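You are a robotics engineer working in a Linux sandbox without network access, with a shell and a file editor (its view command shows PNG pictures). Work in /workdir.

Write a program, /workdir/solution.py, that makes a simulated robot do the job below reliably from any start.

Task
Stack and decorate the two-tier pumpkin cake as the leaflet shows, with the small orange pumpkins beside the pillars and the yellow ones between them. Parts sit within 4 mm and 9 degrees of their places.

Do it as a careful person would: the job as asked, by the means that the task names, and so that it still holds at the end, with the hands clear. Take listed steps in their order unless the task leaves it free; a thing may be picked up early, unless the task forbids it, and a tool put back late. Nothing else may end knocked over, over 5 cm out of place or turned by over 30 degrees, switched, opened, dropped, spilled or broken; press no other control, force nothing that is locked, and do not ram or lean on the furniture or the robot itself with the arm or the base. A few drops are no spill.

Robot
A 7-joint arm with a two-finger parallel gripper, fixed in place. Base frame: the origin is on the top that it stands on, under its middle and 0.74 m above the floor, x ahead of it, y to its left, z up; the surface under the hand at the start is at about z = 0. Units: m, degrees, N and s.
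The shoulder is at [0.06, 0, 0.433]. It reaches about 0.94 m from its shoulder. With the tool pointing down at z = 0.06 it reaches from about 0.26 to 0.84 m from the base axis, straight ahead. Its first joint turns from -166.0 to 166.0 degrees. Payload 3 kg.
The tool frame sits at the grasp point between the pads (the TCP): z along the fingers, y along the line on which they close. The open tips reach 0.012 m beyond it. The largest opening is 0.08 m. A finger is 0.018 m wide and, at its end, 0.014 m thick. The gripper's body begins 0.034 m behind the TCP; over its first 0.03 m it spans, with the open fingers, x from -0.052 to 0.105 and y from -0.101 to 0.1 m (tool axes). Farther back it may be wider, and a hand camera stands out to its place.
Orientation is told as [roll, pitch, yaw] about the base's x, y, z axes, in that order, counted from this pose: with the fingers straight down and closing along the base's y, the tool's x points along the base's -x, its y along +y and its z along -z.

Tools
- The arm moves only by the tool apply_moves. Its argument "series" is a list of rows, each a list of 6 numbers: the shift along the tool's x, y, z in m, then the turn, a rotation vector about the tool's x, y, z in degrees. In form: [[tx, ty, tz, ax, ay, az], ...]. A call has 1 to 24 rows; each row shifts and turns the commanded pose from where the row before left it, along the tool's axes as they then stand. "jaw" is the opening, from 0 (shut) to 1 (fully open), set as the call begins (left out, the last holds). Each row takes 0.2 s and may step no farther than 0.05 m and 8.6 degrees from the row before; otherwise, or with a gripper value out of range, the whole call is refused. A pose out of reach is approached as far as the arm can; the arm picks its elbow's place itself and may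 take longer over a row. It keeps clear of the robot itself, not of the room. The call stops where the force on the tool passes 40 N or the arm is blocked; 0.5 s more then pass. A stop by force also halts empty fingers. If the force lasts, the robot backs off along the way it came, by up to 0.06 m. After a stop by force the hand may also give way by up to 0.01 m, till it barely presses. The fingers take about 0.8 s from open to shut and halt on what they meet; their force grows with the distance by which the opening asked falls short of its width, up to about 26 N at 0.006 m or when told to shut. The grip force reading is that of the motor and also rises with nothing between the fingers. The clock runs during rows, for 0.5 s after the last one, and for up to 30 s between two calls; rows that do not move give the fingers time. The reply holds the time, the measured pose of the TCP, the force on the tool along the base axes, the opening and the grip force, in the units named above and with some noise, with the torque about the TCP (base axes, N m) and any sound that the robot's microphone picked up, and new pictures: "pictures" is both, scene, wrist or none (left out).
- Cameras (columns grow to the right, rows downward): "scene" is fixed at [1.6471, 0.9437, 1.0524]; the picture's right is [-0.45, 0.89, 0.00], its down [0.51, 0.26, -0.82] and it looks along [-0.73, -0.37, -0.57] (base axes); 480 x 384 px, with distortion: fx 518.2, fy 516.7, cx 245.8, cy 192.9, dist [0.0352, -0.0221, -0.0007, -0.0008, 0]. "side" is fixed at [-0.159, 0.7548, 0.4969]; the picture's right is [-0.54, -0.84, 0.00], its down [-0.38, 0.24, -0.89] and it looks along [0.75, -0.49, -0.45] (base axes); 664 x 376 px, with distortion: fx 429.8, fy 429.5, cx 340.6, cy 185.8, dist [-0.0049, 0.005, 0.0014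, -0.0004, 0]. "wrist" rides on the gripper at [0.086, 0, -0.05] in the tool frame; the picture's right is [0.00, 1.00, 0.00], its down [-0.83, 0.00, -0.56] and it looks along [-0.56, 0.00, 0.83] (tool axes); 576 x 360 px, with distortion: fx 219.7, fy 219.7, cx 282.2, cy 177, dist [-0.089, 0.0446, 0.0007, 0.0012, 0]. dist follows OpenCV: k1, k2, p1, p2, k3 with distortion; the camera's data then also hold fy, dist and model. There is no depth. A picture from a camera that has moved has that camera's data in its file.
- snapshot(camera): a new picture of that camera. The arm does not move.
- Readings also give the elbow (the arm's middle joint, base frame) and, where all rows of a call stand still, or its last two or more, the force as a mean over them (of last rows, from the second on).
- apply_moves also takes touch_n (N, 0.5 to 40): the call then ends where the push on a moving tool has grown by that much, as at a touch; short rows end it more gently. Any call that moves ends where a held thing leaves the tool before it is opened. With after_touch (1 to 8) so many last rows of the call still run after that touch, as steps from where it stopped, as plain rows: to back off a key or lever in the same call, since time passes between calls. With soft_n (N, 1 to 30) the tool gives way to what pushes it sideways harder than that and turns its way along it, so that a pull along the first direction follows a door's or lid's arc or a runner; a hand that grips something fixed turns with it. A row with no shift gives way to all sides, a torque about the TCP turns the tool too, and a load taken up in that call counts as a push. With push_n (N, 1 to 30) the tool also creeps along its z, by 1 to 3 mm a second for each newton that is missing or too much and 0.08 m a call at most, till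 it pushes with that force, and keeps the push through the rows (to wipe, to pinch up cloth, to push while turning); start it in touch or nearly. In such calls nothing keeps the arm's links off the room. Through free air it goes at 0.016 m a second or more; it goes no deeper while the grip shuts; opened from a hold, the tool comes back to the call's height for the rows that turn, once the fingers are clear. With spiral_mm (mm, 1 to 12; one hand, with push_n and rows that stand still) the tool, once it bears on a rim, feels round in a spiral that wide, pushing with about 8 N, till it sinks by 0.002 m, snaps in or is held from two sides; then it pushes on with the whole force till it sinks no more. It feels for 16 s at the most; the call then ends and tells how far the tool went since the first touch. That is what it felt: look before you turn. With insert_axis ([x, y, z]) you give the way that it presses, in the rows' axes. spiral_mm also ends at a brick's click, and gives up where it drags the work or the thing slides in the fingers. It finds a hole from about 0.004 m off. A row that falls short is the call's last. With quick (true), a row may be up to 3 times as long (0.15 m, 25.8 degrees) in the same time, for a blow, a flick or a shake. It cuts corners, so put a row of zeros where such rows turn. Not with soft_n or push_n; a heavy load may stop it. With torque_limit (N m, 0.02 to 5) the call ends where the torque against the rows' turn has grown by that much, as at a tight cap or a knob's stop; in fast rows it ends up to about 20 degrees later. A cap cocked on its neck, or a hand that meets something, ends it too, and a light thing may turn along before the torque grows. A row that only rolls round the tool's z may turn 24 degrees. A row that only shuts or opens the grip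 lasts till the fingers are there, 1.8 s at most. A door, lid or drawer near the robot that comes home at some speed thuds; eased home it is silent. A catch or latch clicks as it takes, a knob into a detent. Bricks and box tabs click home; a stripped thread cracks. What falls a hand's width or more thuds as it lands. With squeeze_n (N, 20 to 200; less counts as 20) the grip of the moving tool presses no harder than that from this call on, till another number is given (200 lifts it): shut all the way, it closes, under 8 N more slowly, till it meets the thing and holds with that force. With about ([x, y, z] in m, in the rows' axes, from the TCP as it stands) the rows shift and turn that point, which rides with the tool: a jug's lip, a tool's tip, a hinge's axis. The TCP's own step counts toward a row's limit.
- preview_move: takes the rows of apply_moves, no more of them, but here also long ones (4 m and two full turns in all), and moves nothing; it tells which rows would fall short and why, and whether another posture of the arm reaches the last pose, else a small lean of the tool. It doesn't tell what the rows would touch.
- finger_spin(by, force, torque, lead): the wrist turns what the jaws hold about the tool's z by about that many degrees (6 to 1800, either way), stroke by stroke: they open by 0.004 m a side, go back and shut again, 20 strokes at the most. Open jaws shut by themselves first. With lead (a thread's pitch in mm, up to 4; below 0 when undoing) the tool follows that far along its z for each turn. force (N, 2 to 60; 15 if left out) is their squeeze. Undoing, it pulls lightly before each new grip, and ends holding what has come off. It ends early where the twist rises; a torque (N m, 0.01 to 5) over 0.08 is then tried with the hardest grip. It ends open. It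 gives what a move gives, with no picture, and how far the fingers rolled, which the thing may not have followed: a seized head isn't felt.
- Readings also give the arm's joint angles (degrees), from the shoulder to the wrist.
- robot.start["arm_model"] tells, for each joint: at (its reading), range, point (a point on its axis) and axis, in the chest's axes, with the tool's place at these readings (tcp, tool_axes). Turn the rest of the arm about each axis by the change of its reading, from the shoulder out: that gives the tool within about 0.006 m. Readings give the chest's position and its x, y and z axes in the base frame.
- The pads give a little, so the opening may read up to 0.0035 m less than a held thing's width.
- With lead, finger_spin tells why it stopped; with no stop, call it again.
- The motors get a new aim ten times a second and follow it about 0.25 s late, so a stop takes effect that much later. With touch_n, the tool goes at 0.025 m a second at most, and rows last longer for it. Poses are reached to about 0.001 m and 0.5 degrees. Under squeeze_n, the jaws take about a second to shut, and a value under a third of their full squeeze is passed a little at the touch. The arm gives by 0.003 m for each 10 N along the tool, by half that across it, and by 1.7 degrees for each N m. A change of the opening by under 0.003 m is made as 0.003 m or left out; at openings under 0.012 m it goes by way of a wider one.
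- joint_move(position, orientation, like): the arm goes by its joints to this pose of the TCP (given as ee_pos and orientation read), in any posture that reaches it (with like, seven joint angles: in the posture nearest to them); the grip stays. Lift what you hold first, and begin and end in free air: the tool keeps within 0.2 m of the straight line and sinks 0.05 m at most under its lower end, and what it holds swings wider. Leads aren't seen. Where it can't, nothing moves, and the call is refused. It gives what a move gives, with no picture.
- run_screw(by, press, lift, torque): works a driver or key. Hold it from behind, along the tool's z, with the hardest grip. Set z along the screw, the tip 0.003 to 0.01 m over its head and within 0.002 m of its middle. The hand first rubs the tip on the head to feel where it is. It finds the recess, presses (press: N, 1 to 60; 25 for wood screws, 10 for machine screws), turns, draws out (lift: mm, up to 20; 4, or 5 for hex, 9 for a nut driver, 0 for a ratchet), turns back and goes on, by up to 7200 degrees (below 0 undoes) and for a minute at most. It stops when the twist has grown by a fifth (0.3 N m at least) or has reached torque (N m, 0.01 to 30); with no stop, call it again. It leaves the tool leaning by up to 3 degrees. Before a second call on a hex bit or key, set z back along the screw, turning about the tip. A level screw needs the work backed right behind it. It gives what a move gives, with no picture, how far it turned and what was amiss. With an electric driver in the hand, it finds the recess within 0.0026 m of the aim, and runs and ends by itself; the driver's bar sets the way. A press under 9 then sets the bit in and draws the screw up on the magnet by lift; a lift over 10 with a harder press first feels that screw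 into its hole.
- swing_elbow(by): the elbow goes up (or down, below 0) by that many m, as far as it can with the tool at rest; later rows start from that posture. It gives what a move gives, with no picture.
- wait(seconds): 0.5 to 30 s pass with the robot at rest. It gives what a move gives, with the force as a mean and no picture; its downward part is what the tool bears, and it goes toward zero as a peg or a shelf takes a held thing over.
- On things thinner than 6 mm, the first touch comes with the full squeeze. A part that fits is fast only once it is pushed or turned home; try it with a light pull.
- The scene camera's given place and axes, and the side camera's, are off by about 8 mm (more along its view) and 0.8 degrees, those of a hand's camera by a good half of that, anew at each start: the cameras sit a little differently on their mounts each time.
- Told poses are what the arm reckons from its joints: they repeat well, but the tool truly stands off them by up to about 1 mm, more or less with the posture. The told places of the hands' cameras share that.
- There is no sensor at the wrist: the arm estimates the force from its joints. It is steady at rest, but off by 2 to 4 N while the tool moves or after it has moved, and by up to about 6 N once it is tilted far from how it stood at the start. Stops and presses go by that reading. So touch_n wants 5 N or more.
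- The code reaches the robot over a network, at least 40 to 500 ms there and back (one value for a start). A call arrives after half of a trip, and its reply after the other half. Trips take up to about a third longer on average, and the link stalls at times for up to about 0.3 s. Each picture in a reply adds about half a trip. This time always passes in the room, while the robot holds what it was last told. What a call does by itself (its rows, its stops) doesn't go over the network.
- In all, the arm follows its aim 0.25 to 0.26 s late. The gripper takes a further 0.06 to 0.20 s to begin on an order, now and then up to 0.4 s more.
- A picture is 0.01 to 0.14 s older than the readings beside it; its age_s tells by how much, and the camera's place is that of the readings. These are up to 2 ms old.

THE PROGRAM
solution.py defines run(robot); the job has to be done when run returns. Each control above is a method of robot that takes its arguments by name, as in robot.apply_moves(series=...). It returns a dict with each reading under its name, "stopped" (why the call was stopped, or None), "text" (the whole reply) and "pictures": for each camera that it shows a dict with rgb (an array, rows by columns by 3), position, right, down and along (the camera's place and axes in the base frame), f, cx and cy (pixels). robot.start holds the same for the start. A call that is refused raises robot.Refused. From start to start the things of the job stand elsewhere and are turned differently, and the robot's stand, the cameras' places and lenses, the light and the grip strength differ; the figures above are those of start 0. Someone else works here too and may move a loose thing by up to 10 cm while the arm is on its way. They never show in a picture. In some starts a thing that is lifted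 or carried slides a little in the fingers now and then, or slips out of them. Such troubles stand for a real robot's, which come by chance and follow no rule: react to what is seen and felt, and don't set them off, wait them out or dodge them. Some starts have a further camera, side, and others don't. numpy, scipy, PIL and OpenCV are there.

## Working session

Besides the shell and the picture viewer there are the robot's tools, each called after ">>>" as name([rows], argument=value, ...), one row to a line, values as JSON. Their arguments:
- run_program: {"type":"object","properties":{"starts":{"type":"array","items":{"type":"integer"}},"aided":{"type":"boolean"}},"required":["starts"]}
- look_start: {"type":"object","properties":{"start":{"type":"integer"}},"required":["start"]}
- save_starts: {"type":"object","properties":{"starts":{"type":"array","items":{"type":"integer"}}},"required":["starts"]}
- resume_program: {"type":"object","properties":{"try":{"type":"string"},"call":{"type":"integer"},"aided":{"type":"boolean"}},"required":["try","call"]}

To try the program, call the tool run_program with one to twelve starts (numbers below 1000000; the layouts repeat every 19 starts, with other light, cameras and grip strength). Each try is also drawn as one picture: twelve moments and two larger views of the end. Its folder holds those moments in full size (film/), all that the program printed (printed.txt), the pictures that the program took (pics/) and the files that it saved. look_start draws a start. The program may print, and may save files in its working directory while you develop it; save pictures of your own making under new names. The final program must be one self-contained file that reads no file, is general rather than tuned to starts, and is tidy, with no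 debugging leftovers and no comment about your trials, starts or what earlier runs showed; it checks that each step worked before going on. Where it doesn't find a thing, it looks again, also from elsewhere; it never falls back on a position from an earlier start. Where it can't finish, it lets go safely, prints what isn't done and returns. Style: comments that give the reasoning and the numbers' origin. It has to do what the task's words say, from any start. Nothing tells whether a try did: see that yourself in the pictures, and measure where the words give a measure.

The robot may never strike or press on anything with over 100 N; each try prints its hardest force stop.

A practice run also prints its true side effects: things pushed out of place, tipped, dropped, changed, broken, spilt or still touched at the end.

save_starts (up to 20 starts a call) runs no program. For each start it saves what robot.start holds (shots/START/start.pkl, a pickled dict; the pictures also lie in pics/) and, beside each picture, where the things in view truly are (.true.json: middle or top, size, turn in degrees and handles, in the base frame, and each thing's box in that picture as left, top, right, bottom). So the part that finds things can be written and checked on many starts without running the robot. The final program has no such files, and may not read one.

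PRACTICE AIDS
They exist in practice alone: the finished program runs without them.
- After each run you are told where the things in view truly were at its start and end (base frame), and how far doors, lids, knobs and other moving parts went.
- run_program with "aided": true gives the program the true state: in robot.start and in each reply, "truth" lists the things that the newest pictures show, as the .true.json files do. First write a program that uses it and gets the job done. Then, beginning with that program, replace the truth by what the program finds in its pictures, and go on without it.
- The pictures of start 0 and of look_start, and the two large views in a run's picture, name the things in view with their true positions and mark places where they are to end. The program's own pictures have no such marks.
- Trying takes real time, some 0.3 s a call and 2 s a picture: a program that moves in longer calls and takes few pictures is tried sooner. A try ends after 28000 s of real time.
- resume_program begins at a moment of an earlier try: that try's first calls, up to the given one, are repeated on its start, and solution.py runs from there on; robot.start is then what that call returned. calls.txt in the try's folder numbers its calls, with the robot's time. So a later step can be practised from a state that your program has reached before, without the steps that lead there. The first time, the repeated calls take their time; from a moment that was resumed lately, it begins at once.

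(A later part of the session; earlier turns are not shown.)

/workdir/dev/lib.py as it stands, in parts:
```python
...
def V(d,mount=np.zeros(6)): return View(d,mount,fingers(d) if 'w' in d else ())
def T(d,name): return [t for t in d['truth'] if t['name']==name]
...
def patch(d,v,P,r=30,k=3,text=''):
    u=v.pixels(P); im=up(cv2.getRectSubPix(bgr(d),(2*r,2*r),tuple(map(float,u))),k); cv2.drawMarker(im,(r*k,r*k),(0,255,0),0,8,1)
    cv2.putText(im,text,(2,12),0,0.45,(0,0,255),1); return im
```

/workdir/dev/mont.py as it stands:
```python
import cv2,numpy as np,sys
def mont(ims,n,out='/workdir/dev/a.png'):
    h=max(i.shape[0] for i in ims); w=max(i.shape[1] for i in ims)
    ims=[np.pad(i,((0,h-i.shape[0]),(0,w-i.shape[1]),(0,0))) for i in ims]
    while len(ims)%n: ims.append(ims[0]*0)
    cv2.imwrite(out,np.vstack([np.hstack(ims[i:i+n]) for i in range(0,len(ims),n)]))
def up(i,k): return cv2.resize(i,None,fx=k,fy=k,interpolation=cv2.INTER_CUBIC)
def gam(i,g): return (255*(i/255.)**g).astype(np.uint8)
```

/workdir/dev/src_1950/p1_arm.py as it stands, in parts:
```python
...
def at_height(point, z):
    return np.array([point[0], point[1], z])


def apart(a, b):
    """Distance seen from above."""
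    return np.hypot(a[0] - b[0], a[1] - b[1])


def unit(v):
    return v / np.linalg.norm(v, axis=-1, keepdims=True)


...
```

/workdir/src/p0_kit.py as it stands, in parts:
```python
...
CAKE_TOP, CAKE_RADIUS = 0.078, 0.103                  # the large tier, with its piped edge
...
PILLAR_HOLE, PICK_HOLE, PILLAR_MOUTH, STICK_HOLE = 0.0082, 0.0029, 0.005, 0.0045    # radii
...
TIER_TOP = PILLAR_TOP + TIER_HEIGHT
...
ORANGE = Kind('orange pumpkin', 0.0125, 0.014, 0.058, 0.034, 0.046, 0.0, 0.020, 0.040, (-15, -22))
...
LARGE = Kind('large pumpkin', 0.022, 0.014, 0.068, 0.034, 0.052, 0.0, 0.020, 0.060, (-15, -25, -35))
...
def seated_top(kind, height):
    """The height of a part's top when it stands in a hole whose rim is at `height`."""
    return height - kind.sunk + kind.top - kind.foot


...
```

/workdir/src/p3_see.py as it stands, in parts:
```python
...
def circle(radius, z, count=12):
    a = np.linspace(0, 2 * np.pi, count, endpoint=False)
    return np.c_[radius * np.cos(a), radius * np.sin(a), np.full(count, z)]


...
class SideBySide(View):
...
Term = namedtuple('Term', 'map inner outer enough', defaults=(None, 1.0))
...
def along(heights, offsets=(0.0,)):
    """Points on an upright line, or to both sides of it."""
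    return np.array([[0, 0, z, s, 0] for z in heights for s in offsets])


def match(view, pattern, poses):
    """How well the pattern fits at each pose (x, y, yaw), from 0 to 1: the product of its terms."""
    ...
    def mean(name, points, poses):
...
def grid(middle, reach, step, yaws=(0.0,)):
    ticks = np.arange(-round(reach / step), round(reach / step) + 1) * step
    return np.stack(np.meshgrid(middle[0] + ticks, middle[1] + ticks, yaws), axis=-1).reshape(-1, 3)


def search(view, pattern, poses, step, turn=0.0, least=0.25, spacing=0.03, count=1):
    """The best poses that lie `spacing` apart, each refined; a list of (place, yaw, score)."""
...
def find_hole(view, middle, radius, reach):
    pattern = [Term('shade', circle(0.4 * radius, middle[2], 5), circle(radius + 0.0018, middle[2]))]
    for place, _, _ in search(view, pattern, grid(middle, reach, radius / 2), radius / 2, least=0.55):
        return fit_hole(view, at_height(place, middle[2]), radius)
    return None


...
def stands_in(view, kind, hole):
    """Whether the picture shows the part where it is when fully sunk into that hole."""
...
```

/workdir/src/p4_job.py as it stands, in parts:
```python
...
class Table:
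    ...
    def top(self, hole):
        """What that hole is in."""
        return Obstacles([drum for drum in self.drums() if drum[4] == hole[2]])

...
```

```bash
cd /workdir; cat src/p0_kit.py; grep -n "^def \|^class " src/p3_see.py; sed -n '/^def stands_in/,/^def sits/p;/^def find_hole/,/^def [a-z]/p;/^def fit_held/,/^def [a-z]/p' src/p3_see.py; cat dev/lib.py dev/rebuild.py dev/e.py
```

```text
# ----------------------------------------------------------------------------------- the kit

BOARD_TOP = 0.012
CAKE_TOP, CAKE_RADIUS = 0.078, 0.103                  # the large tier, with its piped edge
GOLD_TOP, GOLD_RADIUS = 0.004, 0.122                  # the card under it
PILLAR_RING, PUMPKIN_RING = 0.045, 0.081              # the circles that its holes lie on
PILLAR_HOLE, PICK_HOLE, PILLAR_MOUTH, STICK_HOLE = 0.0082, 0.0029, 0.005, 0.0045    # radii
PILLAR_TOP = 0.127
PEDESTAL_TOP, PEDESTAL_RADIUS = 0.052, 0.03
PLATE_RADIUS, PLATE_THICKNESS = 0.068, 0.004          # the small tier's plate, with three pegs 12 mm long
TIER_RADIUS, TIER_HEIGHT = 0.047, 0.054               # the small tier, from the plate's underside
TIER_TOP = PILLAR_TOP + TIER_HEIGHT
SPONGE_HEIGHTS = (0.013, 0.024, 0.026, 0.028, 0.030, 0.042, 0.044)
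CREAM_EDGES = ((0.016, 1), (0.0214, -1), (0.0333, 1), (0.0387, -1))     # height; +1: the cream is above
TIER_BOARD = ((-0.115, -0.1), (0.185, 0.1))           # corners, from the pedestal, x toward the pillars
LEAFLET_SIZE, LEAFLET_LEAN, LEAFLET_TOP = np.array([0.42, 0.308]), 30.5, 0.27    # the tallest thing
# Behind the leaflet's lower edge: the front and the underside of a wall shelf, and the wall.
SHELF, WALL = (0.18, 0.68), (0.33, 0.0)

# A part that stands upright in a holder and goes upright into a hole. foot, top, holder (its rim)
# and grip (the TCP) are heights while it is in the holder; `sunk` is how deep it goes into its hole.
# The grip is deep, with pad to spare if the part slides in it. Leans: pillars stand at the edge of
# the reach, so the fingers point outward; for pumpkins the hand leans away from the pillars and the
# camera looks down on the hole; the stick stands close under the robot's plate and is taken almost
# from the side, with the pads' front half (`short`).
Kind = namedtuple('Kind', 'name radius foot top holder grip short sunk opening leans')
PILLAR = Kind('pillar', 0.008, 0.012, 0.127, 0.027, 0.113, 0.0, 0.066, 0.036, (15, 25, 35))
ORANGE = Kind('orange pumpkin', 0.0125, 0.014, 0.058, 0.034, 0.046, 0.0, 0.020, 0.040, (-15, -22))
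YELLOW = ORANGE._replace(name='yellow pumpkin')
LARGE = Kind('large pumpkin', 0.022, 0.014, 0.068, 0.034, 0.052, 0.0, 0.020, 0.060, (-15, -25, -35))
STICK = Kind('cinnamon stick', 0.004, 0.012, 0.052, 0.027, 0.041, 0.004, 0.014, 0.020, (-40, -48, -55, -62))
RODS = (PILLAR, STICK)              # alike at both ends
HOLES = {PILLAR: PILLAR_HOLE, ORANGE: PICK_HOLE, YELLOW: PICK_HOLE, LARGE: PICK_HOLE, STICK: STICK_HOLE}
ON_PICK, ON_FLANK, ON_STEM = 66, 90, 136        # a fallen pumpkin rests within 11 degrees of these tilts, or upended

# A hole in the large tier: the part that it takes, its circle and its azimuth from a pillar's hole.
Place = namedtuple('Place', 'kind ring angle')
PLACES = [Place(kind, ring, angle + offset)
          for kind, ring, offset in ((PILLAR, PILLAR_RING, 0), (ORANGE, PUMPKIN_RING, 0), (YELLOW, PUMPKIN_RING, 60))
          for angle in (0, 120, 240)]
TOPPINGS = [Place(LARGE, 0, 0), Place(STICK, 0, 0)]     # on the small tier, one in the other

Pose = namedtuple('Pose', 'middle yaw')


def seated_top(kind, height):
    """The height of a part's top when it stands in a hole whose rim is at `height`."""
    return height - kind.sunk + kind.top - kind.foot


class Disc(Pose):
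    """The large tier; yaw is the azimuth of a pillar's hole."""

    def hole(self, place):
        return at_height(self.middle + place.ring * heading(self.yaw + place.angle), CAKE_TOP)

5:def ramp(x, low, high):
9:def circle(radius, z, count=12):
18:def restored(rgb):
35:class View:
90:class SideBySide(View):
109:def across(z, radius, count=10):
114:def along(heights, offsets=(0.0,)):
119:def match(view, pattern, poses):
143:def grid(middle, reach, step, yaws=(0.0,)):
148:def search(view, pattern, poses, step, turn=0.0, least=0.25, spacing=0.03, count=1):
164:def steepness(view, name, pixels, normals, span):
175:def fit_edges(view, name, outline, spreads, span):
206:def edge_normals(pixels, beside, beyond):
215:def fit_body(view, name, cloud, moves, spread):
234:def fit_hole(view, middle, radius, spread=0.002):
240:def find_hole(view, middle, radius, reach):
249:def belly(kind):
255:def part_cloud(kind):
266:def part_pattern(kind):
280:def pumpkin_pattern(kind, z, quarters=1):
286:def pumpkin_kind(view, shape, middle):
294:def find_parts(view, kind, poses, count):
305:def find_in_holder(view, kind, spot):
327:def part_pieces(kind):
344:def part_edges(view, kind, tip, frame):
367:def part_frame(axis, side):
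372:def clearest(views, kind, guesses, count):
387:def fit_part(views, kind, guess, side, pivot, spreads):
408:def first_edge(view, steps, rows, least):
416:def pillar_ends(view, p, R, tip, axis, glaring):
435:def fit_held(view, kind, p, R, tip, axis):
456:def rod_pattern(kind, z):
467:def find_lying(view, kind, near, reach, ground):
479:def fit_lying(kind, views, middles, yaws):
497:def on_blue(view, poses):
511:def cake_marks(filled):
517:def sight_marks(view, cake, filled, reach=0.004):
524:def fit_marks(marks, guess):
534:def find_cake(view, near, reach, filled):
551:def find_tier(view, near, reach):
559:def calibrate(views, cakes, filled):
583:def fit_tier(view, middle, axis, squashed=0.0):
616:def sits_on_pillars(view, cake):
626:def board_edges(margin, count):
635:def find_board(view, near):
655:def on_leaflet(across, up):
661:def find_leaflet(view, middle, near=None, least=0.8):
679:def blue_patches(view, middle):
690:def stands_in(view, kind, hole):
def find_hole(view, middle, radius, reach):
    pattern = [Term('shade', circle(0.4 * radius, middle[2], 5), circle(radius + 0.0018, middle[2]))]
    for place, _, _ in search(view, pattern, grid(middle, reach, radius / 2), radius / 2, least=0.55):
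        return fit_hole(view, at_height(place, middle[2]), radius)
    return None


# ------------------------------------------------------------------------- finding the things

def belly(kind):
def fit_held(view, kind, p, R, tip, axis):
    """A part in the hand at (p, R), which took it with that tip and axis (tool axes); None if it isn't made out.

    Only a pillar is long enough to pitch by much. A slide along the line of sight hardly shows, so
    it has to earn its place: by a tenth more of the outline for each 15 mm.
    """
    def refined(guess):
        return fit_part([view], kind, guess, R[:, 1], -tip @ axis, [0.001, 0.0007, 0.002, 0.01, 0.04])

    if kind is PILLAR:
        # Before overexposed icing its lower end fades away, and the rest of its outline misleads.
        glaring = np.any(view.read('B', view.pixels(p + R @ tip + circle(0.012, 0))) > 250)
        end, direction = pillar_ends(view, p, R, tip, axis, glaring)
        return PartFit(p + R @ end, R @ direction, 0.0) if glaring else refined((p + R @ end, R @ direction))
    slides = np.arange(-0.002, kind.top - kind.grip + 0.012, 0.001)
    guesses = [(p + R @ (tip - slide * axis), R @ axis) for slide in slides]
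    fits = map(refined, [(p + R @ tip, R @ axis)] + clearest([view], kind, guesses, 3))
    best = max(fits, key=lambda fit: fit.share - np.linalg.norm(fit.tip - p - R @ tip) / 0.15)
    return best if best.share > 0.6 else None


def rod_pattern(kind, z):
def stands_in(view, kind, hole):
    """Whether the picture shows the part where it is when fully sunk into that hole."""
    rise = hole[2] - kind.sunk - kind.foot
    if kind is PILLAR:
        return find_hole(view, at_height(hole, kind.top + rise), PILLAR_MOUTH, 0.003) is not None
    if kind is STICK:
        heights = kind.top + rise - np.array([0.003, 0.008, 0.013])
        pattern = [Term('shade', along(heights, (-0.001, 0.001)), along(heights, (-0.008, 0.008)))]
    else:
        pattern = pumpkin_pattern(kind, belly(kind)[0] + rise)
    return bool(search(view, pattern, grid(hole, 0.002, 0.002), 0.001, least=0.7))
import sys,time,warnings
exec(''.join(open(f'/workdir/src/{n}.py').read() for n in ('p1_arm','p0_kit','p2_plan','p3_see','p4_job')))
from data import *
np.set_printoptions(suppress=True,precision=2,linewidth=200)
def fingers(d):
    f=np.vstack([FINGER,[[x,y,-0.046,0.003] for x in(-0.009,0.009) for y in (0.014,0.03)]])+[0,d['w']/2,0,0.0015]
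    return [posed(f*[1,s,1,1],d['ee_pos'],d['R']) for s in (1,-1)]
def V(d,mount=np.zeros(6)): return View(d,mount,fingers(d) if 'w' in d else ())
def T(d,name): return [t for t in d['truth'] if t['name']==name]
M=pickle.load(open('/workdir/dev/mounts.pkl','rb'))
NM={'pillar':'cake pillar','orange pumpkin':'small sugar pumpkin','yellow pumpkin':'small sugar pumpkin','large pumpkin':'large sugar pumpkin','cinnamon stick':'cinnamon stick'}
KIND={k.name:k for k in (PILLAR,ORANGE,YELLOW,LARGE,STICK)}
def patch(d,v,P,r=30,k=3,text=''):
    u=v.pixels(P); im=up(cv2.getRectSubPix(bgr(d),(2*r,2*r),tuple(map(float,u))),k); cv2.drawMarker(im,(r*k,r*k),(0,255,0),0,8,1)
    cv2.putText(im,text,(2,12),0,0.45,(0,0,255),1); return im
"""State of an unaided try, from its first pictures."""
import sys,json,glob,pickle,cv2
exec(''.join(open(f'/workdir/src/{n}.py').read() for n in ('p1_arm','p0_kit','p2_plan','p3_see','p4_job','p5_run')))
def pic(f):
    d=json.load(open(f[:-4]+'.json')); d['rgb']=cv2.imread(f)[...,::-1].copy(); return d
def pose(d):
    R=np.array([d['right'],d['down'],d['along']]).T@np.linalg.inv(CAMERA_AXES); R=Rotation.from_matrix(R).as_matrix()
    return np.array(d['position'])-R@[0.086,0,-0.05],R
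class Fake(Job):
    def __init__(s,run):
        s.files=sorted(glob.glob(f'/workdir/runs/{run}/pics/*wrist.png'))[1:]; s.table=Table(); s.mount=np.zeros(6); s.calibrated=False; s.held=None
        s.robot=type('R',(),dict(start=dict(pictures=dict(scene=pic(f'/workdir/runs/{run}/pics/000_scene.png')))))
    def look_at(s,*a,hidden=(),**k):
        d=pic(s.files.pop(0)); p,R=pose(d)
        return View(d,s.mount,[posed(b,p,R) for b in finger_balls(0.08)]+list(hidden))
if __name__=='__main__':
    for n in ('PILLAR','ORANGE','YELLOW','LARGE','STICK'): globals().setdefault('N',{})[globals()[n].name]=n
    Kind.__repr__=lambda k:N[k.name]
    for run in sys.argv[1:]:
        j=Fake(run); j.glance(); j.survey(); t=j.table
        print(run,j.mount,t.cake,len(t.waiting))
        t.holders=[e for e in t.waiting if e[0] not in (STICK,LARGE)]; t.waiting=[e for e in t.waiting if e[0] in (STICK,LARGE)]; t.filled=set(PLACES)
        def dump(name):
            with np.printoptions(precision=7,threshold=99999,suppress=True):
                open(f'/workdir/runs/{run}/state_{name}.txt','w').write(repr(dict(table=vars(t),mount=j.mount,calibrated=True,held=None,origin=None,lost_at=None,strength=30.0)))
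        dump('tier')
        t.tier=None; t.stacked=[(TIER_RADIUS,TIER_TOP)]; dump('large')
        spot=[e for e in t.waiting if e[0] is LARGE]; t.holders+=spot; t.waiting=[e for e in t.waiting if e[0] is STICK]; dump('lost')
QUIET=False
def run(robot):
    job=restore(robot,STATE); t=tr(robot,'large sugar pumpkin'); L(t)
    job.lost_at=np.array(t['centre'])
    e=Job.enters
    def enters(self,over,R):
        L('before',tr(robot,'large sugar pumpkin'),'tip',(over+R@self.held.tip)*1e3,'lean',lean_of(self.held.axis),self.held.axis)
        r=e(self,over,R); L('after',tr(robot,'large sugar pumpkin')); return r
    Job.enters=enters
    job.attempt(job.add_part,TOPPINGS[0]); L(tr(robot,'large sugar pumpkin'))
```

```bash
cd /workdir; sed -n 1,395p src/p3_see.py
```

```text
# ------------------------------------------------------------------------------------ seeing

def ramp(x, low, high):
    return np.clip((x - low) / (high - low), 0, 1)


def circle(radius, z, count=12):
    a = np.linspace(0, 2 * np.pi, count, endpoint=False)
    return np.c_[radius * np.cos(a), radius * np.sin(a), np.full(count, z)]


CUT_OFF = 250                           # a value this high may truly be higher
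BOARD_TINT = np.array([0.53, 0.73])     # the boards' red and green, as shares of their blue


def restored(rgb):
    """Red and green without a strong colour cast, and red also where the picture is overexposed.

    The blue boards serve as a colour card, good to 5 % as they shine a little, and as a light meter:
    the wood's red is 1.7 times their green. Beyond 370, white would seem as warm as wood.
    """
    red, green, blue = np.moveaxis(rgb, 2, 0)
    boards, gains, ceiling = (blue > 1.3 * red) & (blue > 1.1 * green), np.ones(2), 0
    card = rgb[boards & (blue < CUT_OFF)]
    if len(card) > 0.01 * boards.size:
        cast = np.median(card[:, :2] / card[:, 2:], axis=0) / BOARD_TINT
        gains = cast.clip([0.95, 0.975], [1.05, 1.025]) / cast
    if boards.mean() > 0.02:
        ceiling = min(1.7 * np.median(green[boards]) * gains[1], 370)
    return np.maximum(red * gains[0], np.maximum(blue, ceiling) * (red > CUT_OFF)), green * gains[1]


class View:
    """A picture as maps of colour and shade, blank where `hidden` (groups of balls) is in the way.

    Colours are judged by warmth, (R - B) / (R + B), which doesn't change with the light's
    strength: blue boards -0.3, white 0.05, icing 0.15, wood 0.3, sponge 0.5, sugar pumpkins 0.65.
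    """

    def __init__(self, picture, mount=np.zeros(6), hidden=()):
        self.told = np.array(picture['position']), np.array([picture[k] for k in ('right', 'down', 'along')]).T
        self.focal, self.centre = np.array([picture['f'], picture['fy']]), np.array([picture['cx'], picture['cy']])
        self.distortion = np.array(picture['dist'], float)
        self.remount(mount)
        rgb = cv2.GaussianBlur(picture['rgb'].astype(np.float32), (0, 0), 0.6) + 2
        for balls in hidden:
            corners = (balls[:, None, :3] + balls[:, None, 3:] * np.vstack([self.axes.T, -self.axes.T])).reshape(-1, 3)
            outline = self.pixels(corners)
            outline = outline[np.isfinite(outline[:, 0])].astype(np.int32)
            if len(outline):
                cv2.fillConvexPoly(rgb, cv2.convexHull(outline), (np.nan,) * 3)
        red, green, blue = np.moveaxis(rgb, 2, 0)
        true_red, true_green = restored(rgb)
        grey, warmth = rgb.mean(axis=2), (true_red - blue) / (true_red + blue)
        washed_out = (red > CUT_OFF) & (green > 170)            # orange would pass for yellow there
        neutral = ramp(warmth, -0.12, -0.04) * ramp(warmth, 0.28, 0.21)
        self.maps = {
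            'blue': ramp(warmth, -0.05, -0.15), 'warm': ramp(warmth, 0.02, 0.14),
            'vivid': ramp(warmth, 0.40, 0.50), 'neutral': neutral,
            'pale': neutral * ramp(grey / np.nanpercentile(grey, 85), 0.5, 0.7),
            'red': np.where(washed_out, np.nan, ramp(true_green / true_red, 0.72, 0.60)),   # orange 0.5, yellow 0.8
            'shade': -np.log(grey) / 0.5,                       # a hole is at least 0.5 darker in the log
            # Linear in the picture's values, so that a blurred edge stays in its place.
            'gloom': -grey, 'sugar': 0.6 * red - blue * 1.4, 'cinnamon': red - blue, 'bluish': blue - red,
            'sponge': red * 0.7 - green, 'R': red, 'G': green, 'B': blue}

    def remount(self, mount):
        """`mount`: how far the camera sits off its told place and axes (rad), in its own axes."""
        origin, axes = self.told
        self.origin, self.axes = origin + axes @ mount[:3], axes @ Rotation.from_rotvec(mount[3:]).as_matrix()

    def pixels(self, points):
        """Column and row; NaN behind the camera and far outside the lens's field."""
        local = (np.asarray(points) - self.origin) @ self.axes
        depth = np.where(local[..., 2] > 0.4 * np.linalg.norm(local, axis=-1), local[..., 2], np.nan)
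        x, y = local[..., 0] / depth, local[..., 1] / depth
        k1, k2, p1, p2, k3 = self.distortion
        rr = x * x + y * y
        k = 1 + rr * (k1 + rr * (k2 + rr * k3))
        return np.stack([x * k + 2 * p1 * x * y + p2 * (rr + 2 * x * x),
                         y * k + p1 * (rr + 2 * y * y) + 2 * p2 * x * y], axis=-1) * self.focal + self.centre

    def read(self, name, pixels):
        pixels = np.nan_to_num(pixels, nan=-9.0)
        return map_coordinates(self.maps[name], [pixels[..., 1], pixels[..., 0]], order=1, cval=np.nan)


class SideBySide(View):
    """Pictures laid next to each other, so that one model is fitted to them all."""

    def __init__(self, views):
        self.views, self.width = views, views[0].maps['R'].shape[1]
        self.maps = {name: np.hstack([view.maps[name] for view in views]) for name in 'RGB'}

    def pixels(self, groups):
        """Of one group of points for each picture."""
        return np.vstack([view.pixels(points) + [i * self.width, 0]
                          for i, (view, points) in enumerate(zip(self.views, groups))])


# A pattern is a list of terms: the map is to be higher by `enough` on the inner points than on the
# outer ones. A point is (x, y, z) from the thing's foot, and then, for the outlines of round things,
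# an offset (level, upward) across the line of sight.
Term = namedtuple('Term', 'map inner outer enough', defaults=(None, 1.0))


def across(z, radius, count=10):
    """Points on a circle that faces the camera."""
    return np.c_[np.zeros((count, 2)), np.full(count, z), circle(radius, 0, count)[:, :2]]


def along(heights, offsets=(0.0,)):
    """Points on an upright line, or to both sides of it."""
    return np.array([[0, 0, z, s, 0] for z in heights for s in offsets])


def match(view, pattern, poses):
    """How well the pattern fits at each pose (x, y, yaw), from 0 to 1: the product of its terms."""
    scores = np.ones(len(poses))

    def mean(name, points, poses):
        c, s = np.cos(np.radians(poses[:, 2:])), np.sin(np.radians(poses[:, 2:]))
        x, y, z = points[:, :3].T
        world = np.stack([poses[:, :1] + c * x - s * y, poses[:, 1:2] + s * x + c * y, z + 0 * c], axis=-1)
        if points.shape[1] == 5:
            sight = unit(world - view.origin)
            level = unit(np.cross(sight, UP) + 1e-9)
            world = world + points[:, 3:4] * level + points[:, 4:5] * np.cross(level, sight)
        values = view.read(name, view.pixels(world))
        seen = np.isfinite(values).sum(axis=1)
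        return np.where(seen >= 0.3 * len(points), np.nansum(values, axis=1) / seen.clip(1), np.nan)

    for name, inner, outer, enough in pattern:
        alive = np.flatnonzero(scores > 0.05)
        for some in np.array_split(alive, len(alive) // 4000 + 1):
            contrast = mean(name, inner, poses[some]) - (0 if outer is None else mean(name, outer, poses[some]))
            scores[some] *= np.tanh(1.5 * np.nan_to_num(contrast).clip(0) / enough) / np.tanh(1.5)
    return scores


def grid(middle, reach, step, yaws=(0.0,)):
    ticks = np.arange(-round(reach / step), round(reach / step) + 1) * step
    return np.stack(np.meshgrid(middle[0] + ticks, middle[1] + ticks, yaws), axis=-1).reshape(-1, 3)


def search(view, pattern, poses, step, turn=0.0, least=0.25, spacing=0.03, count=1):
    """The best poses that lie `spacing` apart, each refined; a list of (place, yaw, score)."""
    scores, found = match(view, pattern, poses), []
    while len(found) < count and len(scores) and scores.max() > 0.6 * least:
        pose = poses[scores.argmax()]
        scores[np.hypot(*(poses[:, :2] - pose[:2]).T) < spacing] = 0
        for fraction in (0.5, 0.25):
            yaws = pose[2] + np.unique(turn * fraction * np.arange(-2, 3))
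            near = grid(pose, 2 * fraction * step, fraction * step, yaws)
            fits = match(view, pattern, near)
            pose = near[fits > 0.98 * fits.max() - 1e-9].mean(axis=0)
        if fits.max() > least:
            found.append((at_height(pose, 0), pose[2], fits.max()))
    return sorted(found, key=lambda f: -f[2])


def steepness(view, name, pixels, normals, span):
    """Quarter-pixel steps across each edge, and how steeply the map falls there.

    With no map named, any change of colour counts.
    """
    steps = np.arange(-span - 1.5, span + 1.6, 0.25)
    falls = [-gaussian_filter1d(view.read(name, pixels[:, None] + steps[:, None] * normals[:, None]), 2, order=1)
             for name in ([name] if name else 'RGB')]
    return steps[6:-6], (falls[0] if name else np.linalg.norm(falls, axis=0) / 3 ** 0.5)[:, 6:-6]


def fit_edges(view, name, outline, spreads, span):
    """Moves a model till its edges lie where the map falls most steeply outward.

    outline(x) gives pixels and outward normals for the offsets x, whose likely sizes are `spreads`.
    Returns x and the share of the edge points that found their edge, or (None, 0).
    """
    spreads = np.array(spreads)
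    x = np.zeros(len(spreads))
    for span in (span, min(span, 3.0), 2.0):
        pixels, normals = outline(x)
        steps, falls = steepness(view, name, pixels, normals, span)
        seen = np.isfinite(falls).all(axis=1)
        if seen.sum() < 0.4 * len(seen):
            return None, 0.0
        falls = falls[seen]
        peaks = falls.max(axis=1)
        top = (falls - 0.7 * peaks[:, None]).clip(0) * (np.abs(steps - steps[falls.argmax(axis=1), None]) < 2)
        offsets = top @ steps / (top.sum(axis=1) + 1e-9)
        clear = peaks > max(0.6, 0.2 * np.median(peaks))        # 0.6 a quarter pixel is twice the grain
        slopes = np.stack([((outline(x + 0.1 * s)[0] - pixels) * normals).sum(axis=1)[seen] / 0.1
                           for s in np.diag(spreads)], axis=1)
        change, tolerance = np.zeros(len(x)), span
        for _ in range(8):
            weights = clear / (1 + ((offsets - slopes @ change) / tolerance) ** 2) ** 2 / 0.5 ** 2
            change = np.linalg.solve(slopes.T * weights @ slopes + np.eye(len(x)),
                                     slopes.T * weights @ offsets - x / spreads)
            tolerance = max(1.0, 0.7 * tolerance)
        x = x + change * spreads
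    return x, np.mean(clear & (np.abs(offsets - slopes @ change) < 1.2))


def edge_normals(pixels, beside, beyond):
    """Outward normals, given a second pixel on each edge and one outside it."""
    normals = unit((beside - pixels) @ [[0, 1], [-1, 0]])
    return normals * np.sign((normals * (beyond - pixels)).sum(axis=1, keepdims=True))


COMPASS = circle(1, 0, 28)[:, :2]


def fit_body(view, name, cloud, moves, spread):
    """The outline of a convex body, which may be off by `spread` along each of the vectors `moves`.

    Returns the shift, or None if the picture doesn't show that outline there in about its size.
    """
    pixels = view.pixels(cloud)
    if not np.isfinite(pixels).all():
        return None
    extremes = cloud[(pixels @ COMPASS.T).argmax(axis=0)]
    size = np.ptp(pixels, axis=0).min() / 2
    scale = view.focal[0] / np.linalg.norm(cloud.mean(axis=0) - view.origin)
    x, share = fit_edges(view, name, lambda x: (view.pixels(extremes + x[1:] @ moves) + x[0] * COMPASS, COMPASS),
                         [1.0] + [spread] * len(moves), np.clip(spread * scale, 2.0, max(2.5, size)))
    return x[1:] @ moves if share > 0.65 and abs(x[0]) < 0.8 + 0.15 * size else None


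LEVEL = np.eye(3)[:2]


def fit_hole(view, middle, radius, spread=0.002):
    """A dark round hole near `middle`, at that height."""
    shift = fit_body(view, 'gloom', middle + circle(radius, 0, 72), LEVEL, spread)
    return None if shift is None else middle + shift


def find_hole(view, middle, radius, reach):
    pattern = [Term('shade', circle(0.4 * radius, middle[2], 5), circle(radius + 0.0018, middle[2]))]
    for place, _, _ in search(view, pattern, grid(middle, reach, radius / 2), radius / 2, least=0.55):
        return fit_hole(view, at_height(place, middle[2]), radius)
    return None


# ------------------------------------------------------------------------- finding the things

def belly(kind):
    """The height of a pumpkin's middle in its holder, and half its height without the stem."""
    top = kind.top - (0.004 if kind is not LARGE else 0.0)
    return (kind.holder + top) / 2, (top - kind.holder) / 2


def part_cloud(kind):
    """What gives a part's outline, as it stands in its holder, and the map that shows it."""
    if kind is PILLAR:
        return 'gloom', circle(PILLAR_MOUTH, kind.top, 72)
    if kind is STICK:
        return 'cinnamon', np.vstack([circle(kind.radius, z, 48) for z in (kind.holder, kind.top)])
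    middle, half = belly(kind)
    return 'sugar', np.vstack([circle(kind.radius * np.cos(a), middle + half * np.sin(a), 48)
                               for a in np.linspace(-1.5, 1.5, 25)])


def part_pattern(kind):
    if kind is PILLAR:
        shaft = np.linspace(0.05, 0.11, 4)
        return [Term('shade', circle(0.002, kind.top, 4), circle(0.0065, kind.top, 8)),
                Term('pale', circle(0.0065, kind.top, 8), None, 0.6),       # unlike the stick beside the black plate
                Term('neutral', along(shaft), along(shaft, (-0.012, 0.012)), 0.6),
                Term('blue', circle(0.016, kind.holder - 0.008, 8), None, 0.6)]
    if kind is STICK:
        return [Term('warm', along((0.038, 0.044, 0.05), (-0.001, 0.001)), across(0.044, 0.011)),
                Term('blue', along((0.035, 0.045), (-0.008, 0.008)))]
    middle = belly(kind)[0]
    return [Term('vivid', across(middle, 0.65 * kind.radius), across(middle, 1.3 * kind.radius))]


def pumpkin_pattern(kind, z, quarters=1):
    """On any ground; `z` is the height of its middle. Judged by quarters, it must stand out all round."""
    inner, outer = (np.split(across(z, share * kind.radius, 12), quarters) for share in (0.7, 1.3))
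    return [Term('vivid', across(z, 0.65 * kind.radius))] + [Term('sugar', *pair, 40.0) for pair in zip(inner, outer)]


def pumpkin_kind(view, shape, middle):
    """Tells the small ones apart by their colour; other kinds stay as they are."""
    if shape not in (ORANGE, YELLOW):
        return shape
    red = view.read('red', view.pixels(middle + np.vstack([circle(0.008, 0.005, 24), circle(0.0105, 0, 24)])))
    return ORANGE if np.sum(red > 0.5) > np.sum(red < 0.5) else YELLOW


def find_parts(view, kind, poses, count):
    """Parts of that shape in their holders; a list of (kind, place)."""
    name, cloud = part_cloud(kind)
    found = []
    for place, _, _ in search(view, part_pattern(kind), poses, 0.003, least=0.75, spacing=0.02, count=count + 2):
        shift = fit_body(view, name, cloud + place, LEVEL, 0.003)
        if shift is not None and all(apart(place + shift, other) > 0.015 for _, other in found):
            found.append((pumpkin_kind(view, kind, at_height(place + shift, belly(kind)[0])), place + shift))
    return found[:count]


def find_in_holder(view, kind, spot):
    """The place and the axis of the part in that holder, or None.

    A pillar that has dropped back into its holder may come to rest on the rim, leaning by 10 degrees.
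    """
    for other, place in find_parts(view, kind, grid(spot, 0.006, 0.003), 1):
        if other is kind and apart(place, spot) < 0.006:
            return place, UP
    if kind is not PILLAR:
        return None
    foot, shear = at_height(spot, kind.foot), np.tan(np.radians(10))

    def sheared(points):
        return None if points is None else np.c_[points[:, 0] + shear * (points[:, 2] - kind.foot), points[:, 1:]]

    pattern = [Term(name, sheared(inner), sheared(outer), enough) for name, inner, outer, enough in part_pattern(kind)]
    for place, yaw, _ in search(view, pattern, grid(spot, 0.003, 0.003, np.arange(0, 360, 8)), 0.003, 8, least=0.7):
        mouth = fit_hole(view, at_height(place, kind.top) + shear * (kind.top - kind.foot) * heading(yaw), PILLAR_MOUTH)
        return None if mouth is None else (spot, unit(mouth - foot))
    return None


def part_pieces(kind):
    """The part's convex pieces as (radius, height over its lower end) of circles, measured in pictures.

    The body comes first, then the mouth, end face, hole or stem, then a pumpkin's pick.
    """
    length = kind.top - kind.foot
    if kind is PILLAR:
        return [[(0.0068, 0.0), (0.0078, 0.003), (0.0078, length)], [(PILLAR_MOUTH, length)]]
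    if kind is STICK:
        return [[(0.0032, 0.0), (0.003, length)], [(0.003, length)]]
    middle, half = belly(kind)
    body = [((kind.radius + 0.0003) * (1 - abs(s) ** 2.2) ** (1 / 2.2), middle - kind.foot + half * s)
            for s in np.sin(np.linspace(-1.5, 1.5, 19))]
    crown = [(0.004, length - 0.001)] if kind is LARGE else [(0.002, length - 0.004), (0.0015, length)]
    return [body, crown, [(0.001, 0.0), (0.002, 0.002), (0.002, kind.sunk)]]


def part_edges(view, kind, tip, frame):
    """Points on the visible outlines of the pieces, and their normals in the picture."""
    points, normals, body = [], [], None
    for piece in part_pieces(kind):
        cloud = tip + np.vstack([circle(radius, height, 36) for radius, height in piece]) @ frame
        pixels = view.pixels(cloud).astype(np.float32)
        if not np.isfinite(pixels).all():
            return None
        corners = (pixels @ COMPASS.T).argmax(axis=0)
        edges = list(zip(cloud[corners], COMPASS))
        for a, b in zip(corners, np.roll(corners, -1)):         # long straight sides, a point in 10 pixels
            side = pixels[b] - pixels[a]
            edges += [(point, unit(side[::-1] * [1, -1]))
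                      for point in np.linspace(cloud[a], cloud[b], int(np.hypot(*side) / 10) + 1)[1:-1]]
        in_front = piece[0][1] > kind.sunk and (view.origin - cloud[0]) @ frame[2] > 0
        for point, normal in edges:
            if body is None or in_front or cv2.pointPolygonTest(body, view.pixels(point).tolist(), True) < -1.5:
                points.append(point)
                normals.append(normal)
        body = cv2.convexHull(pixels) if body is None else body
    return np.array(points), np.array(normals)


def part_frame(axis, side):
    across_it = unit(np.cross(side, axis))
    return np.array([across_it, np.cross(axis, across_it), axis])


def clearest(views, kind, guesses, count):
    """Those of the guesses (lower end, axis) whose outlines lie on the most edges."""
    def clarity(view, tip, axis):
        edges = part_edges(view, kind, tip, part_frame(axis, view.axes[:, 0]))
        if not edges:
            return 0.0
        falls = steepness(view, None, view.pixels(edges[0]), edges[1], 1.0)[1]
        return np.tanh(np.nan_to_num(falls).max(axis=1) / 2).mean()

    return sorted(guesses, key=lambda guess: -sum(clarity(view, *guess) for view in views))[:count]


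PartFit = namedtuple('PartFit', 'tip axis share')


def fit_part(views, kind, guess, side, pivot, spreads):
    """A part in any pose and before any ground, by its outlines; `share` is 0 if they aren't there.

    The guess (lower end, axis) may be off by two pixels, and by `spreads`: across, toward `side`,
    along its axis, and turned (rad) about the first two at `pivot` over its lower end.
    """
    tip, frame = guess[0], part_frame(guess[1], side)
    centre, edges = tip + pivot * frame[2], [part_edges(view, kind, tip, frame) for view in views]
    if not all(edges):
```

```bash
cd /workdir; sed -n 262,283p src/p5_run.py; cat dev/debug.py; ls runs/2*/s*_setin.pkl | wc -l; ls runs/210_start345/ | head -50; nproc
```

```text
            rim = (*table.cake.middle[:2], GOLD_RADIUS + 0.01, 0, 0.02)
            things = table.obstacles(floor=0.0, more=[rim] * (kind is STICK))
            for middle, reach, ground in grounds + [(table.cake.middle, TIER_RADIUS, TIER_TOP)] * bool(table.stacked):
                found = find_lying(view, kind, middle, reach, ground)
                for p, yaw in sorted(found, key=lambda pose: apart(pose[0], spot)):
                    if apart(p, middle) < reach and things.gap(sight_balls(p, view.origin, 0.0)) > -0.002:
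                        yield p, yaw, ground

    def inspect(self, kind, middle, yaw, ground):
        """A candidate from three sides; returns its pose, or None if it isn't that part, and the views."""
        earlier, sides = [], (yaw if kind in RODS else azimuth_of(middle)) + np.array([-90, 90, 0])
        views = [self.look_at(middle + circle(0.06, 0), 0.19, (32, 22, 12), earlier, side) for side in sides]
        sightings = [(view, *found) for view in views for found in find_lying(view, kind, middle, 0.02, ground)[:1]]
        return fit_lying(kind, *zip(*sightings)) if len(sightings) > 1 else None, views

    def find_fallen(self, kind):
        """Looks where it was lost, then twice over the table."""
        spots = [self.table.cake.middle] + [patch.mean(axis=0) for patch in self.table.patches]
        spots, self.lost_at, tried = [self.lost_at] * (self.lost_at is not None) + 2 * spots, None, []
        for middle, yaw, ground in self.fallen_candidates(kind, spots):
            if sum(apart(middle, other) < 0.02 for other in tried) < 2:
                tried.append(middle)


# ---- development wrapper (not part of the final program)
import pickle, sys, time, traceback, warnings
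np.set_printoptions(suppress=True, precision=1, linewidth=200)
QUIET = False; _log = open('log.txt', 'w'); _all = open('all.txt', 'w'); _S = dict(n=0, calls=0, job=None, truth={})
def L(*a):
    j = _S['job']; print('%5.0f c%d' % (j.arm.reply['clock'], _S['calls']), *a, file=_log, flush=True)
class _Counted:
    def __init__(s, r): s._r = r; s.start = r.start; s.Refused = r.Refused
    def __getattr__(s, n):
        f = getattr(s._r, n)
        def g(**k):
            r = f(**k); _S['calls'] += 1
            if n != 'snapshot': print(_S['calls'], n[:5], len(k.get('series', [])), 'jaw %.4f' % (k['jaw'] * .08) if 'jaw' in k else '', r['clock'], r['ee_pos'], r['orientation'], r['contact_force'], r['grip_width'], r['grip_force'], (r.get('stopped') or '')[:40], [round(a) for a in r['joint angles']], file=_all, flush=True)
            j = _S['job']
            if j and j.table.leaflet and j.table.cake and _S['calls'] > 3 and n != 'snapshot':
                ob = j.table.obstacles(); b = forearm_balls(*j.planner.kin.forward(np.array(r['joint angles']))[2:]); gg = (ob.gap(b), ob.room_gap(b))
                if gg[0] < 0.003 or gg[1] < -0.005: L('   TIGHT', n[:5], np.round(np.array(gg) * 1e3), r['joint angles'])
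            if r.get('stopped'): L('   STOP', n, r['stopped'][:70], r.get('contact_force'))
            for key in ('sound', 'sounds'):
                if r.get(key): L('   SOUND', r[key])
            return r
        return g
_pic = Arm.picture
def _picture(self):
    pic = _pic(self); f = sys._getframe(1); names = []
    while f: names.append(f.f_code.co_name); f = f.f_back
    tag = [n for n in names if n not in ('view', 'look_at', 'w', '<genexpr>', '<lambda>', '<listcomp>')][0].replace('_', '')
    j = _S['job']; d = dict(pic); del d['rgb']
    d.update(ee_pos=self.p, R=self.R, truth=self.reply.get('truth'), w=self.width, tag=tag, mount=j.mount, png=cv2.imencode('.png', pic['rgb'])[1],
             held=j.held and ((j.held.kind.name, j.held.tip, j.held.axis) if isinstance(j.held, Grip) else tuple(j.held)))
    pickle.dump(d, open(f"s{_S['n']:03d}_{tag}.pkl", 'wb')); _S['n'] += 1; _S['now'] = d['truth'] or []
    for t in _S['now']:
        if t['name'] in ('large cake tier', 'cake leaflet', 'tier board', 'decoration board', 'small cake tier'):
            o = _S['truth'].get(t['name']); _S['truth'][t['name']] = t
            if o and t['name'] != 'small cake tier' and (np.abs(np.array(o['centre']) - t['centre']).max() > 0.0015 or abs(wrap(o['yaw'] - t['yaw'])) > 1.5):
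                L('   CHANGE', t['name'], o['centre'], o['yaw'], '->', t['centre'], t['yaw'])
    return pic
Arm.picture = _picture
_NM = {'pillar': 'cake pillar', 'orange pumpkin': 'small sugar pumpkin', 'yellow pumpkin': 'small sugar pumpkin', 'large pumpkin': 'large sugar pumpkin', 'cinnamon stick': 'cinnamon stick'}
def _near(kind, p):
    c = [t for t in _S.get('now', []) if t['name'] == _NM[kind.name]]
    return min(c, key=lambda t: np.linalg.norm(np.array(t['centre']) - p)) if c else None
def _inhand(j):
    g = j.held; k = g.kind; m = j.arm.p + j.arm.R @ (g.tip + g.axis * (k.top - k.foot) / 2); t = _near(k, m)
    return t and (j.arm.R.T @ (t['centre'] - m) * 1e3, t['tilt'])
def _lying(k, f):
    m = f.tip + f.axis * (k.top - k.foot) / 2; t = _near(k, m)
    return t and (m * 1e3, 'err', (t['centre'] - m) * 1e3, 'tilt', round(np.degrees(np.arccos(f.axis[2]))), t['tilt'], 'share', round(f.share, 2))
def _tier(j):
    t = _S['truth'].get('small cake tier'); return t and (t['centre'], t['yaw'], t['tilt'])
def _placed(j, r, place):
    h = j.table.cake.hole(place) if place.ring else at_height(j.table.cake.middle, 0.2); t = _near(place.kind, h)
    return t and ((t['centre'] - h)[:2] * 1e3, t['foot_top_z'], t['tilt'])
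_after = dict(
    glance=lambda j, r: (j.table.cake, j.table.leaflet), overview=lambda j, r: (j.table.cake.middle * 1e3, j.table.leaflet.middle * 1e3, [len(p) for p in j.table.patches]),
    calibrate=lambda j, r: (j.mount * 1e3, j.table.cake.middle * 1e3, round(j.table.cake.yaw, 1)), locate_cake=lambda j, r: (j.table.cake.middle * 1e3, round(j.table.cake.yaw, 1)),
    look_at_boards=lambda j, r: ([k.name for k in j.missing()], len(j.table.waiting), j.table.tier is not None, 'pics', _S['n']),
    pick=lambda j, r, k: (k.name, j.arm.width, np.round(j.arm.q)), come_over=lambda j, r, p: (_inhand(j), 'slid', (j.held.tip - j.origin.note.tip) * 1e3, (j.held.axis - j.origin.note.axis) * 57.3), enters=lambda j, r, *a: r or None or 'MISS',
    find_fallen=lambda j, r, k: (k.name, _lying(k, r[0])), pick_up=lambda j, r, k: (j.arm.width, round(lean_of(j.held.axis)), j.held.tip * 1e3), confirm=lambda j, r, p: '', check_holders=lambda j, r, k: (j.lost_at is None, len(j.table.waiting)), add_part=lambda j, r, p: True, survey=lambda j, r: True,
    set_in=_placed, measure_tier=lambda j, r: ((j.table.tier - j.table.board.middle) * 1e3, round(j.table.board.yaw, 1), _tier(j)),
    sight_held_tier=lambda j, r: (j.held.middle * 1e3, j.held.axis * 57.3, round(j.held.offset), j.arm.width, j.arm.squeeze, _tier(j), np.round(j.arm.q)),
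    sandwich_force=lambda j, r: (j.sandwich, j.arm.width, round(r, 1)), return_tier=lambda j, r: '', stack_tier=lambda j, r: _tier(j), put_back=lambda j, r: '', back_off=lambda j, r: '')
def _wrap(name, after):
    f = getattr(Job, name)
    def w(self, *a, **k):
        try: r = f(self, *a, **k)
        except Exception as e:
            if not getattr(e, 'told', 0):
                e.told = 1; L('TROUBLE in', name, e, 'pic', _S['n'] - 1); QUIET or print("TROUBLE", name, str(e)[:60])
                if not isinstance(e, Trouble): print('EXCEPTION'); L(traceback.format_exc())
            raise
        try: s = after(self, r, *a)
        except Exception as e: s = repr(e)
        if s is not True or name == 'check_holder': L(name, *(s if isinstance(s, tuple) else [s]))
        return r
    setattr(Job, name, w)
for _n, _a in _after.items():
    if hasattr(Job, _n): _wrap(_n, _a)
def run(robot):
    _S['job'] = job = Job(_Counted(robot)); t0 = time.process_time()
    job.run(); L('END cpu %.0f' % (time.process_time() - t0))
for _n in ('PILLAR', 'ORANGE', 'YELLOW', 'LARGE', 'STICK'): _S[globals()[_n].name] = _n
Kind.__repr__ = lambda k: _S[k.name]
def _save(name):
    f = getattr(Job, name)
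    def w(self, *a):
        with np.printoptions(precision=7, threshold=99999, suppress=True):
            open(f"state{_S['calls']:03d}_{name}.txt", 'w').write(repr(dict(table=vars(self.table), mount=self.mount, calibrated=self.calibrated, held=self.held, origin=self.origin and self.origin._replace(balls=[np.array([[0, 0, 0, 0.]])] * 5), lost_at=self.lost_at, strength=self.strength)))
        return f(self, *a)
    setattr(Job, name, w)
for _n in ('add_part', 'stack_tier', 'take_tier', 'set_in', 'survey', 'sight_held_tier'): _save(_n)
def restore(robot, text):
    _S['job'] = job = Job(_Counted(robot)); s = eval(text, dict(globals(), array=np.array))
    vars(job.table).update(s.pop('table')); vars(job).update(s); return job
def tr(robot, name='small cake tier'):
    for c in ('wrist', 'scene'):
        o = [t for t in robot.snapshot(camera=c)['truth'] if t['name'] == name]
        if o: return o[0]
1241
2ls: cannot access 'runs/210_start345/': No such file or directory
```

```bash
cd /workdir/dev; cat data.py | head -40; cat > v_crown.py <<'E'
from lib import *
import glob,pickle,cv2
def load(f):
    d=pickle.load(open(f,'rb')); d['rgb']=cv2.imdecode(d['png'],1); return d
fs=sorted(glob.glob('/workdir/runs/2*/s*_setin.pkl')+glob.glob('/workdir/runs/1[89]*/s*_setin.pkl'))
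print(len(fs)); res=[];ims=[]
for f in fs:
    d=pickle.load(open(f,'rb'))
    if not d['truth']: continue
    t=T(d,'large sugar pumpkin')
    if not t or t[0]['centre'][2]<0.17 or d['w']<0.04: continue
    d['rgb']=cv2.imdecode(d['png'],1); v=V(d,d['mount']); c=np.array(t[0]['centre'])
    hole=at_height(c,TIER_TOP); top=at_height(hole,seated_top(LARGE,TIER_TOP))
    a=stands_in(v,LARGE,hole); b=find_hole(v,top,STICK_HOLE,0.003)
    sc=search(v,[Term('shade', circle(0.4*STICK_HOLE, top[2], 5), circle(STICK_HOLE + 0.0018, top[2]))],grid(top,0.003,0.00225),0.00225,least=0.1)
    res.append((a,b is not None))
    if not(a and b is not None) or t[0]['tilt']>5: print(f[14:],a,b is not None,t[0]['tilt'],c[2],sc and round(sc[0][2],2),'elev',round(np.degrees(np.arcsin(unit(v.origin-top)[2])))); ims.append(patch(d,v,top,40,2,f[14:27]))
print(np.array(res).mean(0),len(res))
if ims:
    ims+= [ims[0]*0]*(-len(ims)%8); cv2.imwrite('/tmp/a.png',np.vstack([np.hstack(ims[i:i+8]) for i in range(0,min(len(ims),40),8)]))
E
time python v_crown.py
```

```text
import pickle,glob,cv2,numpy as np
from mont import *
def files(s,tag='*'): return sorted(glob.glob(f'/workdir/runs/06[56]_start{s}/s???_{tag}.pkl'))
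def load(f):
    d=pickle.load(open(f,'rb')); d['rgb']=cv2.imdecode(d['png'],1); return d
def shots(s,tag='*'): return [load(f) for f in files(s,tag)]
def start(s): return pickle.load(open(f'/workdir/shots/{s}/start.pkl','rb'))
def bgr(d): return d['rgb'][...,::-1].copy()
def rs(run,n):
    d=load(glob.glob(f'/workdir/runs/{run}/s{n:03d}_*.pkl')[0]); return d
def show(items,n=3,k=1):
    ims=[]
    for run,i in items:
        d=rs(run,i); im=up(bgr(d),k) if k!=1 else bgr(d); cv2.putText(im,f"{run} {i} {d['tag']}",(2,14),0,0.5,(0,0,255),1); ims.append(im)
    mont(ims,n)
1643
230_start401/s013_setin.pkl True False 0 0.188 [] elev -7
[1.   0.99] 139
real	0m6.722s
user	0m5.536s
sys	0m0.355s
```

```bash
cd /workdir/dev; cat > v_stem.py <<'E'
from lib import *
import glob,pickle,cv2
fs=sorted(glob.glob('/workdir/runs/2*/s*_setin.pkl')+glob.glob('/workdir/runs/1[89]*/s*_setin.pkl'))
res=[];ims=[]
for f in fs:
    d=pickle.load(open(f,'rb'))
    if not d['truth'] or not 0.033<d['w']<0.04: continue
    ts=[t for t in T(d,'small sugar pumpkin') if t['centre'][2]>0.07]
    if not ts: continue
    t=min(ts,key=lambda t:np.linalg.norm(np.array(t['centre'])-d['ee_pos']))
    c=np.array(t['centre'])
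    if apart(c,d['ee_pos'])>0.03: continue
    d['rgb']=cv2.imdecode(d['png'],1); v=V(d,d['mount'])
    hole=at_height(c,CAKE_TOP); top=seated_top(ORANGE,CAKE_TOP)
    a=stands_in(v,ORANGE,hole)
    out=[]
    for name,en in (('shade',1.0),('sugar',-60.0)):
        z=top-0.002
        inner,outer=along((z-0.001,z,z+0.001)),np.vstack([along((z-0.002,z-0.004),(-0.005,0.005)),along((z-0.007,),(-0.002,0.002))])
        pat=[Term(name,inner,outer,en)] if en>0 else [Term(name,outer,inner,-en)]
        sc=match(v,pat,grid(hole,0.002,0.0005)).max(); out.append(sc)
        # negative: body without a stem
        z-=0.008
        inner,outer=along((z-0.001,z,z+0.001)),np.vstack([along((z-0.002,z-0.004),(-0.005,0.005)),along((z+0.003,),(-0.005,0.005))])
        pat=[Term(name,inner,outer,en)] if en>0 else [Term(name,outer,inner,-en)]
        out.append(match(v,pat,grid(hole,0.002,0.0005)).max())
    res.append((a,*out,t['tilt']))
    if out[0]<0.5 or len(res)%60==0: ims.append(patch(d,v,at_height(hole,top),25,3,f[14:27]+' %.2f'%out[0]))
res=np.array(res); print(len(res)); print(np.percentile(res,[0,1,5,25,50,75,95,99,100],axis=0))
ims+= [ims[0]*0]*(-len(ims)%8); cv2.imwrite('/tmp/a.png',np.vstack([np.hstack(ims[i:i+8]) for i in range(0,min(len(ims),40),8)]))
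E
time python v_stem.py
```

```text
890
[[1.   0.24 0.   0.57 0.2  0.  ]
 [1.   1.06 0.73 0.68 0.32 0.  ]
 [1.   1.08 0.97 0.77 0.42 0.  ]
 [1.   1.1  1.08 0.86 0.58 0.  ]
 [1.   1.1  1.1  0.93 0.72 0.  ]
 [1.   1.1  1.1  1.   0.87 0.  ]
 [1.   1.1  1.1  1.07 1.02 0.  ]
 [1.   1.1  1.1  1.08 1.08 0.  ]
 [1.   1.1  1.1  1.1  1.09 0.  ]]
real	0m25.507s
user	0m24.744s
sys	0m0.861s
```

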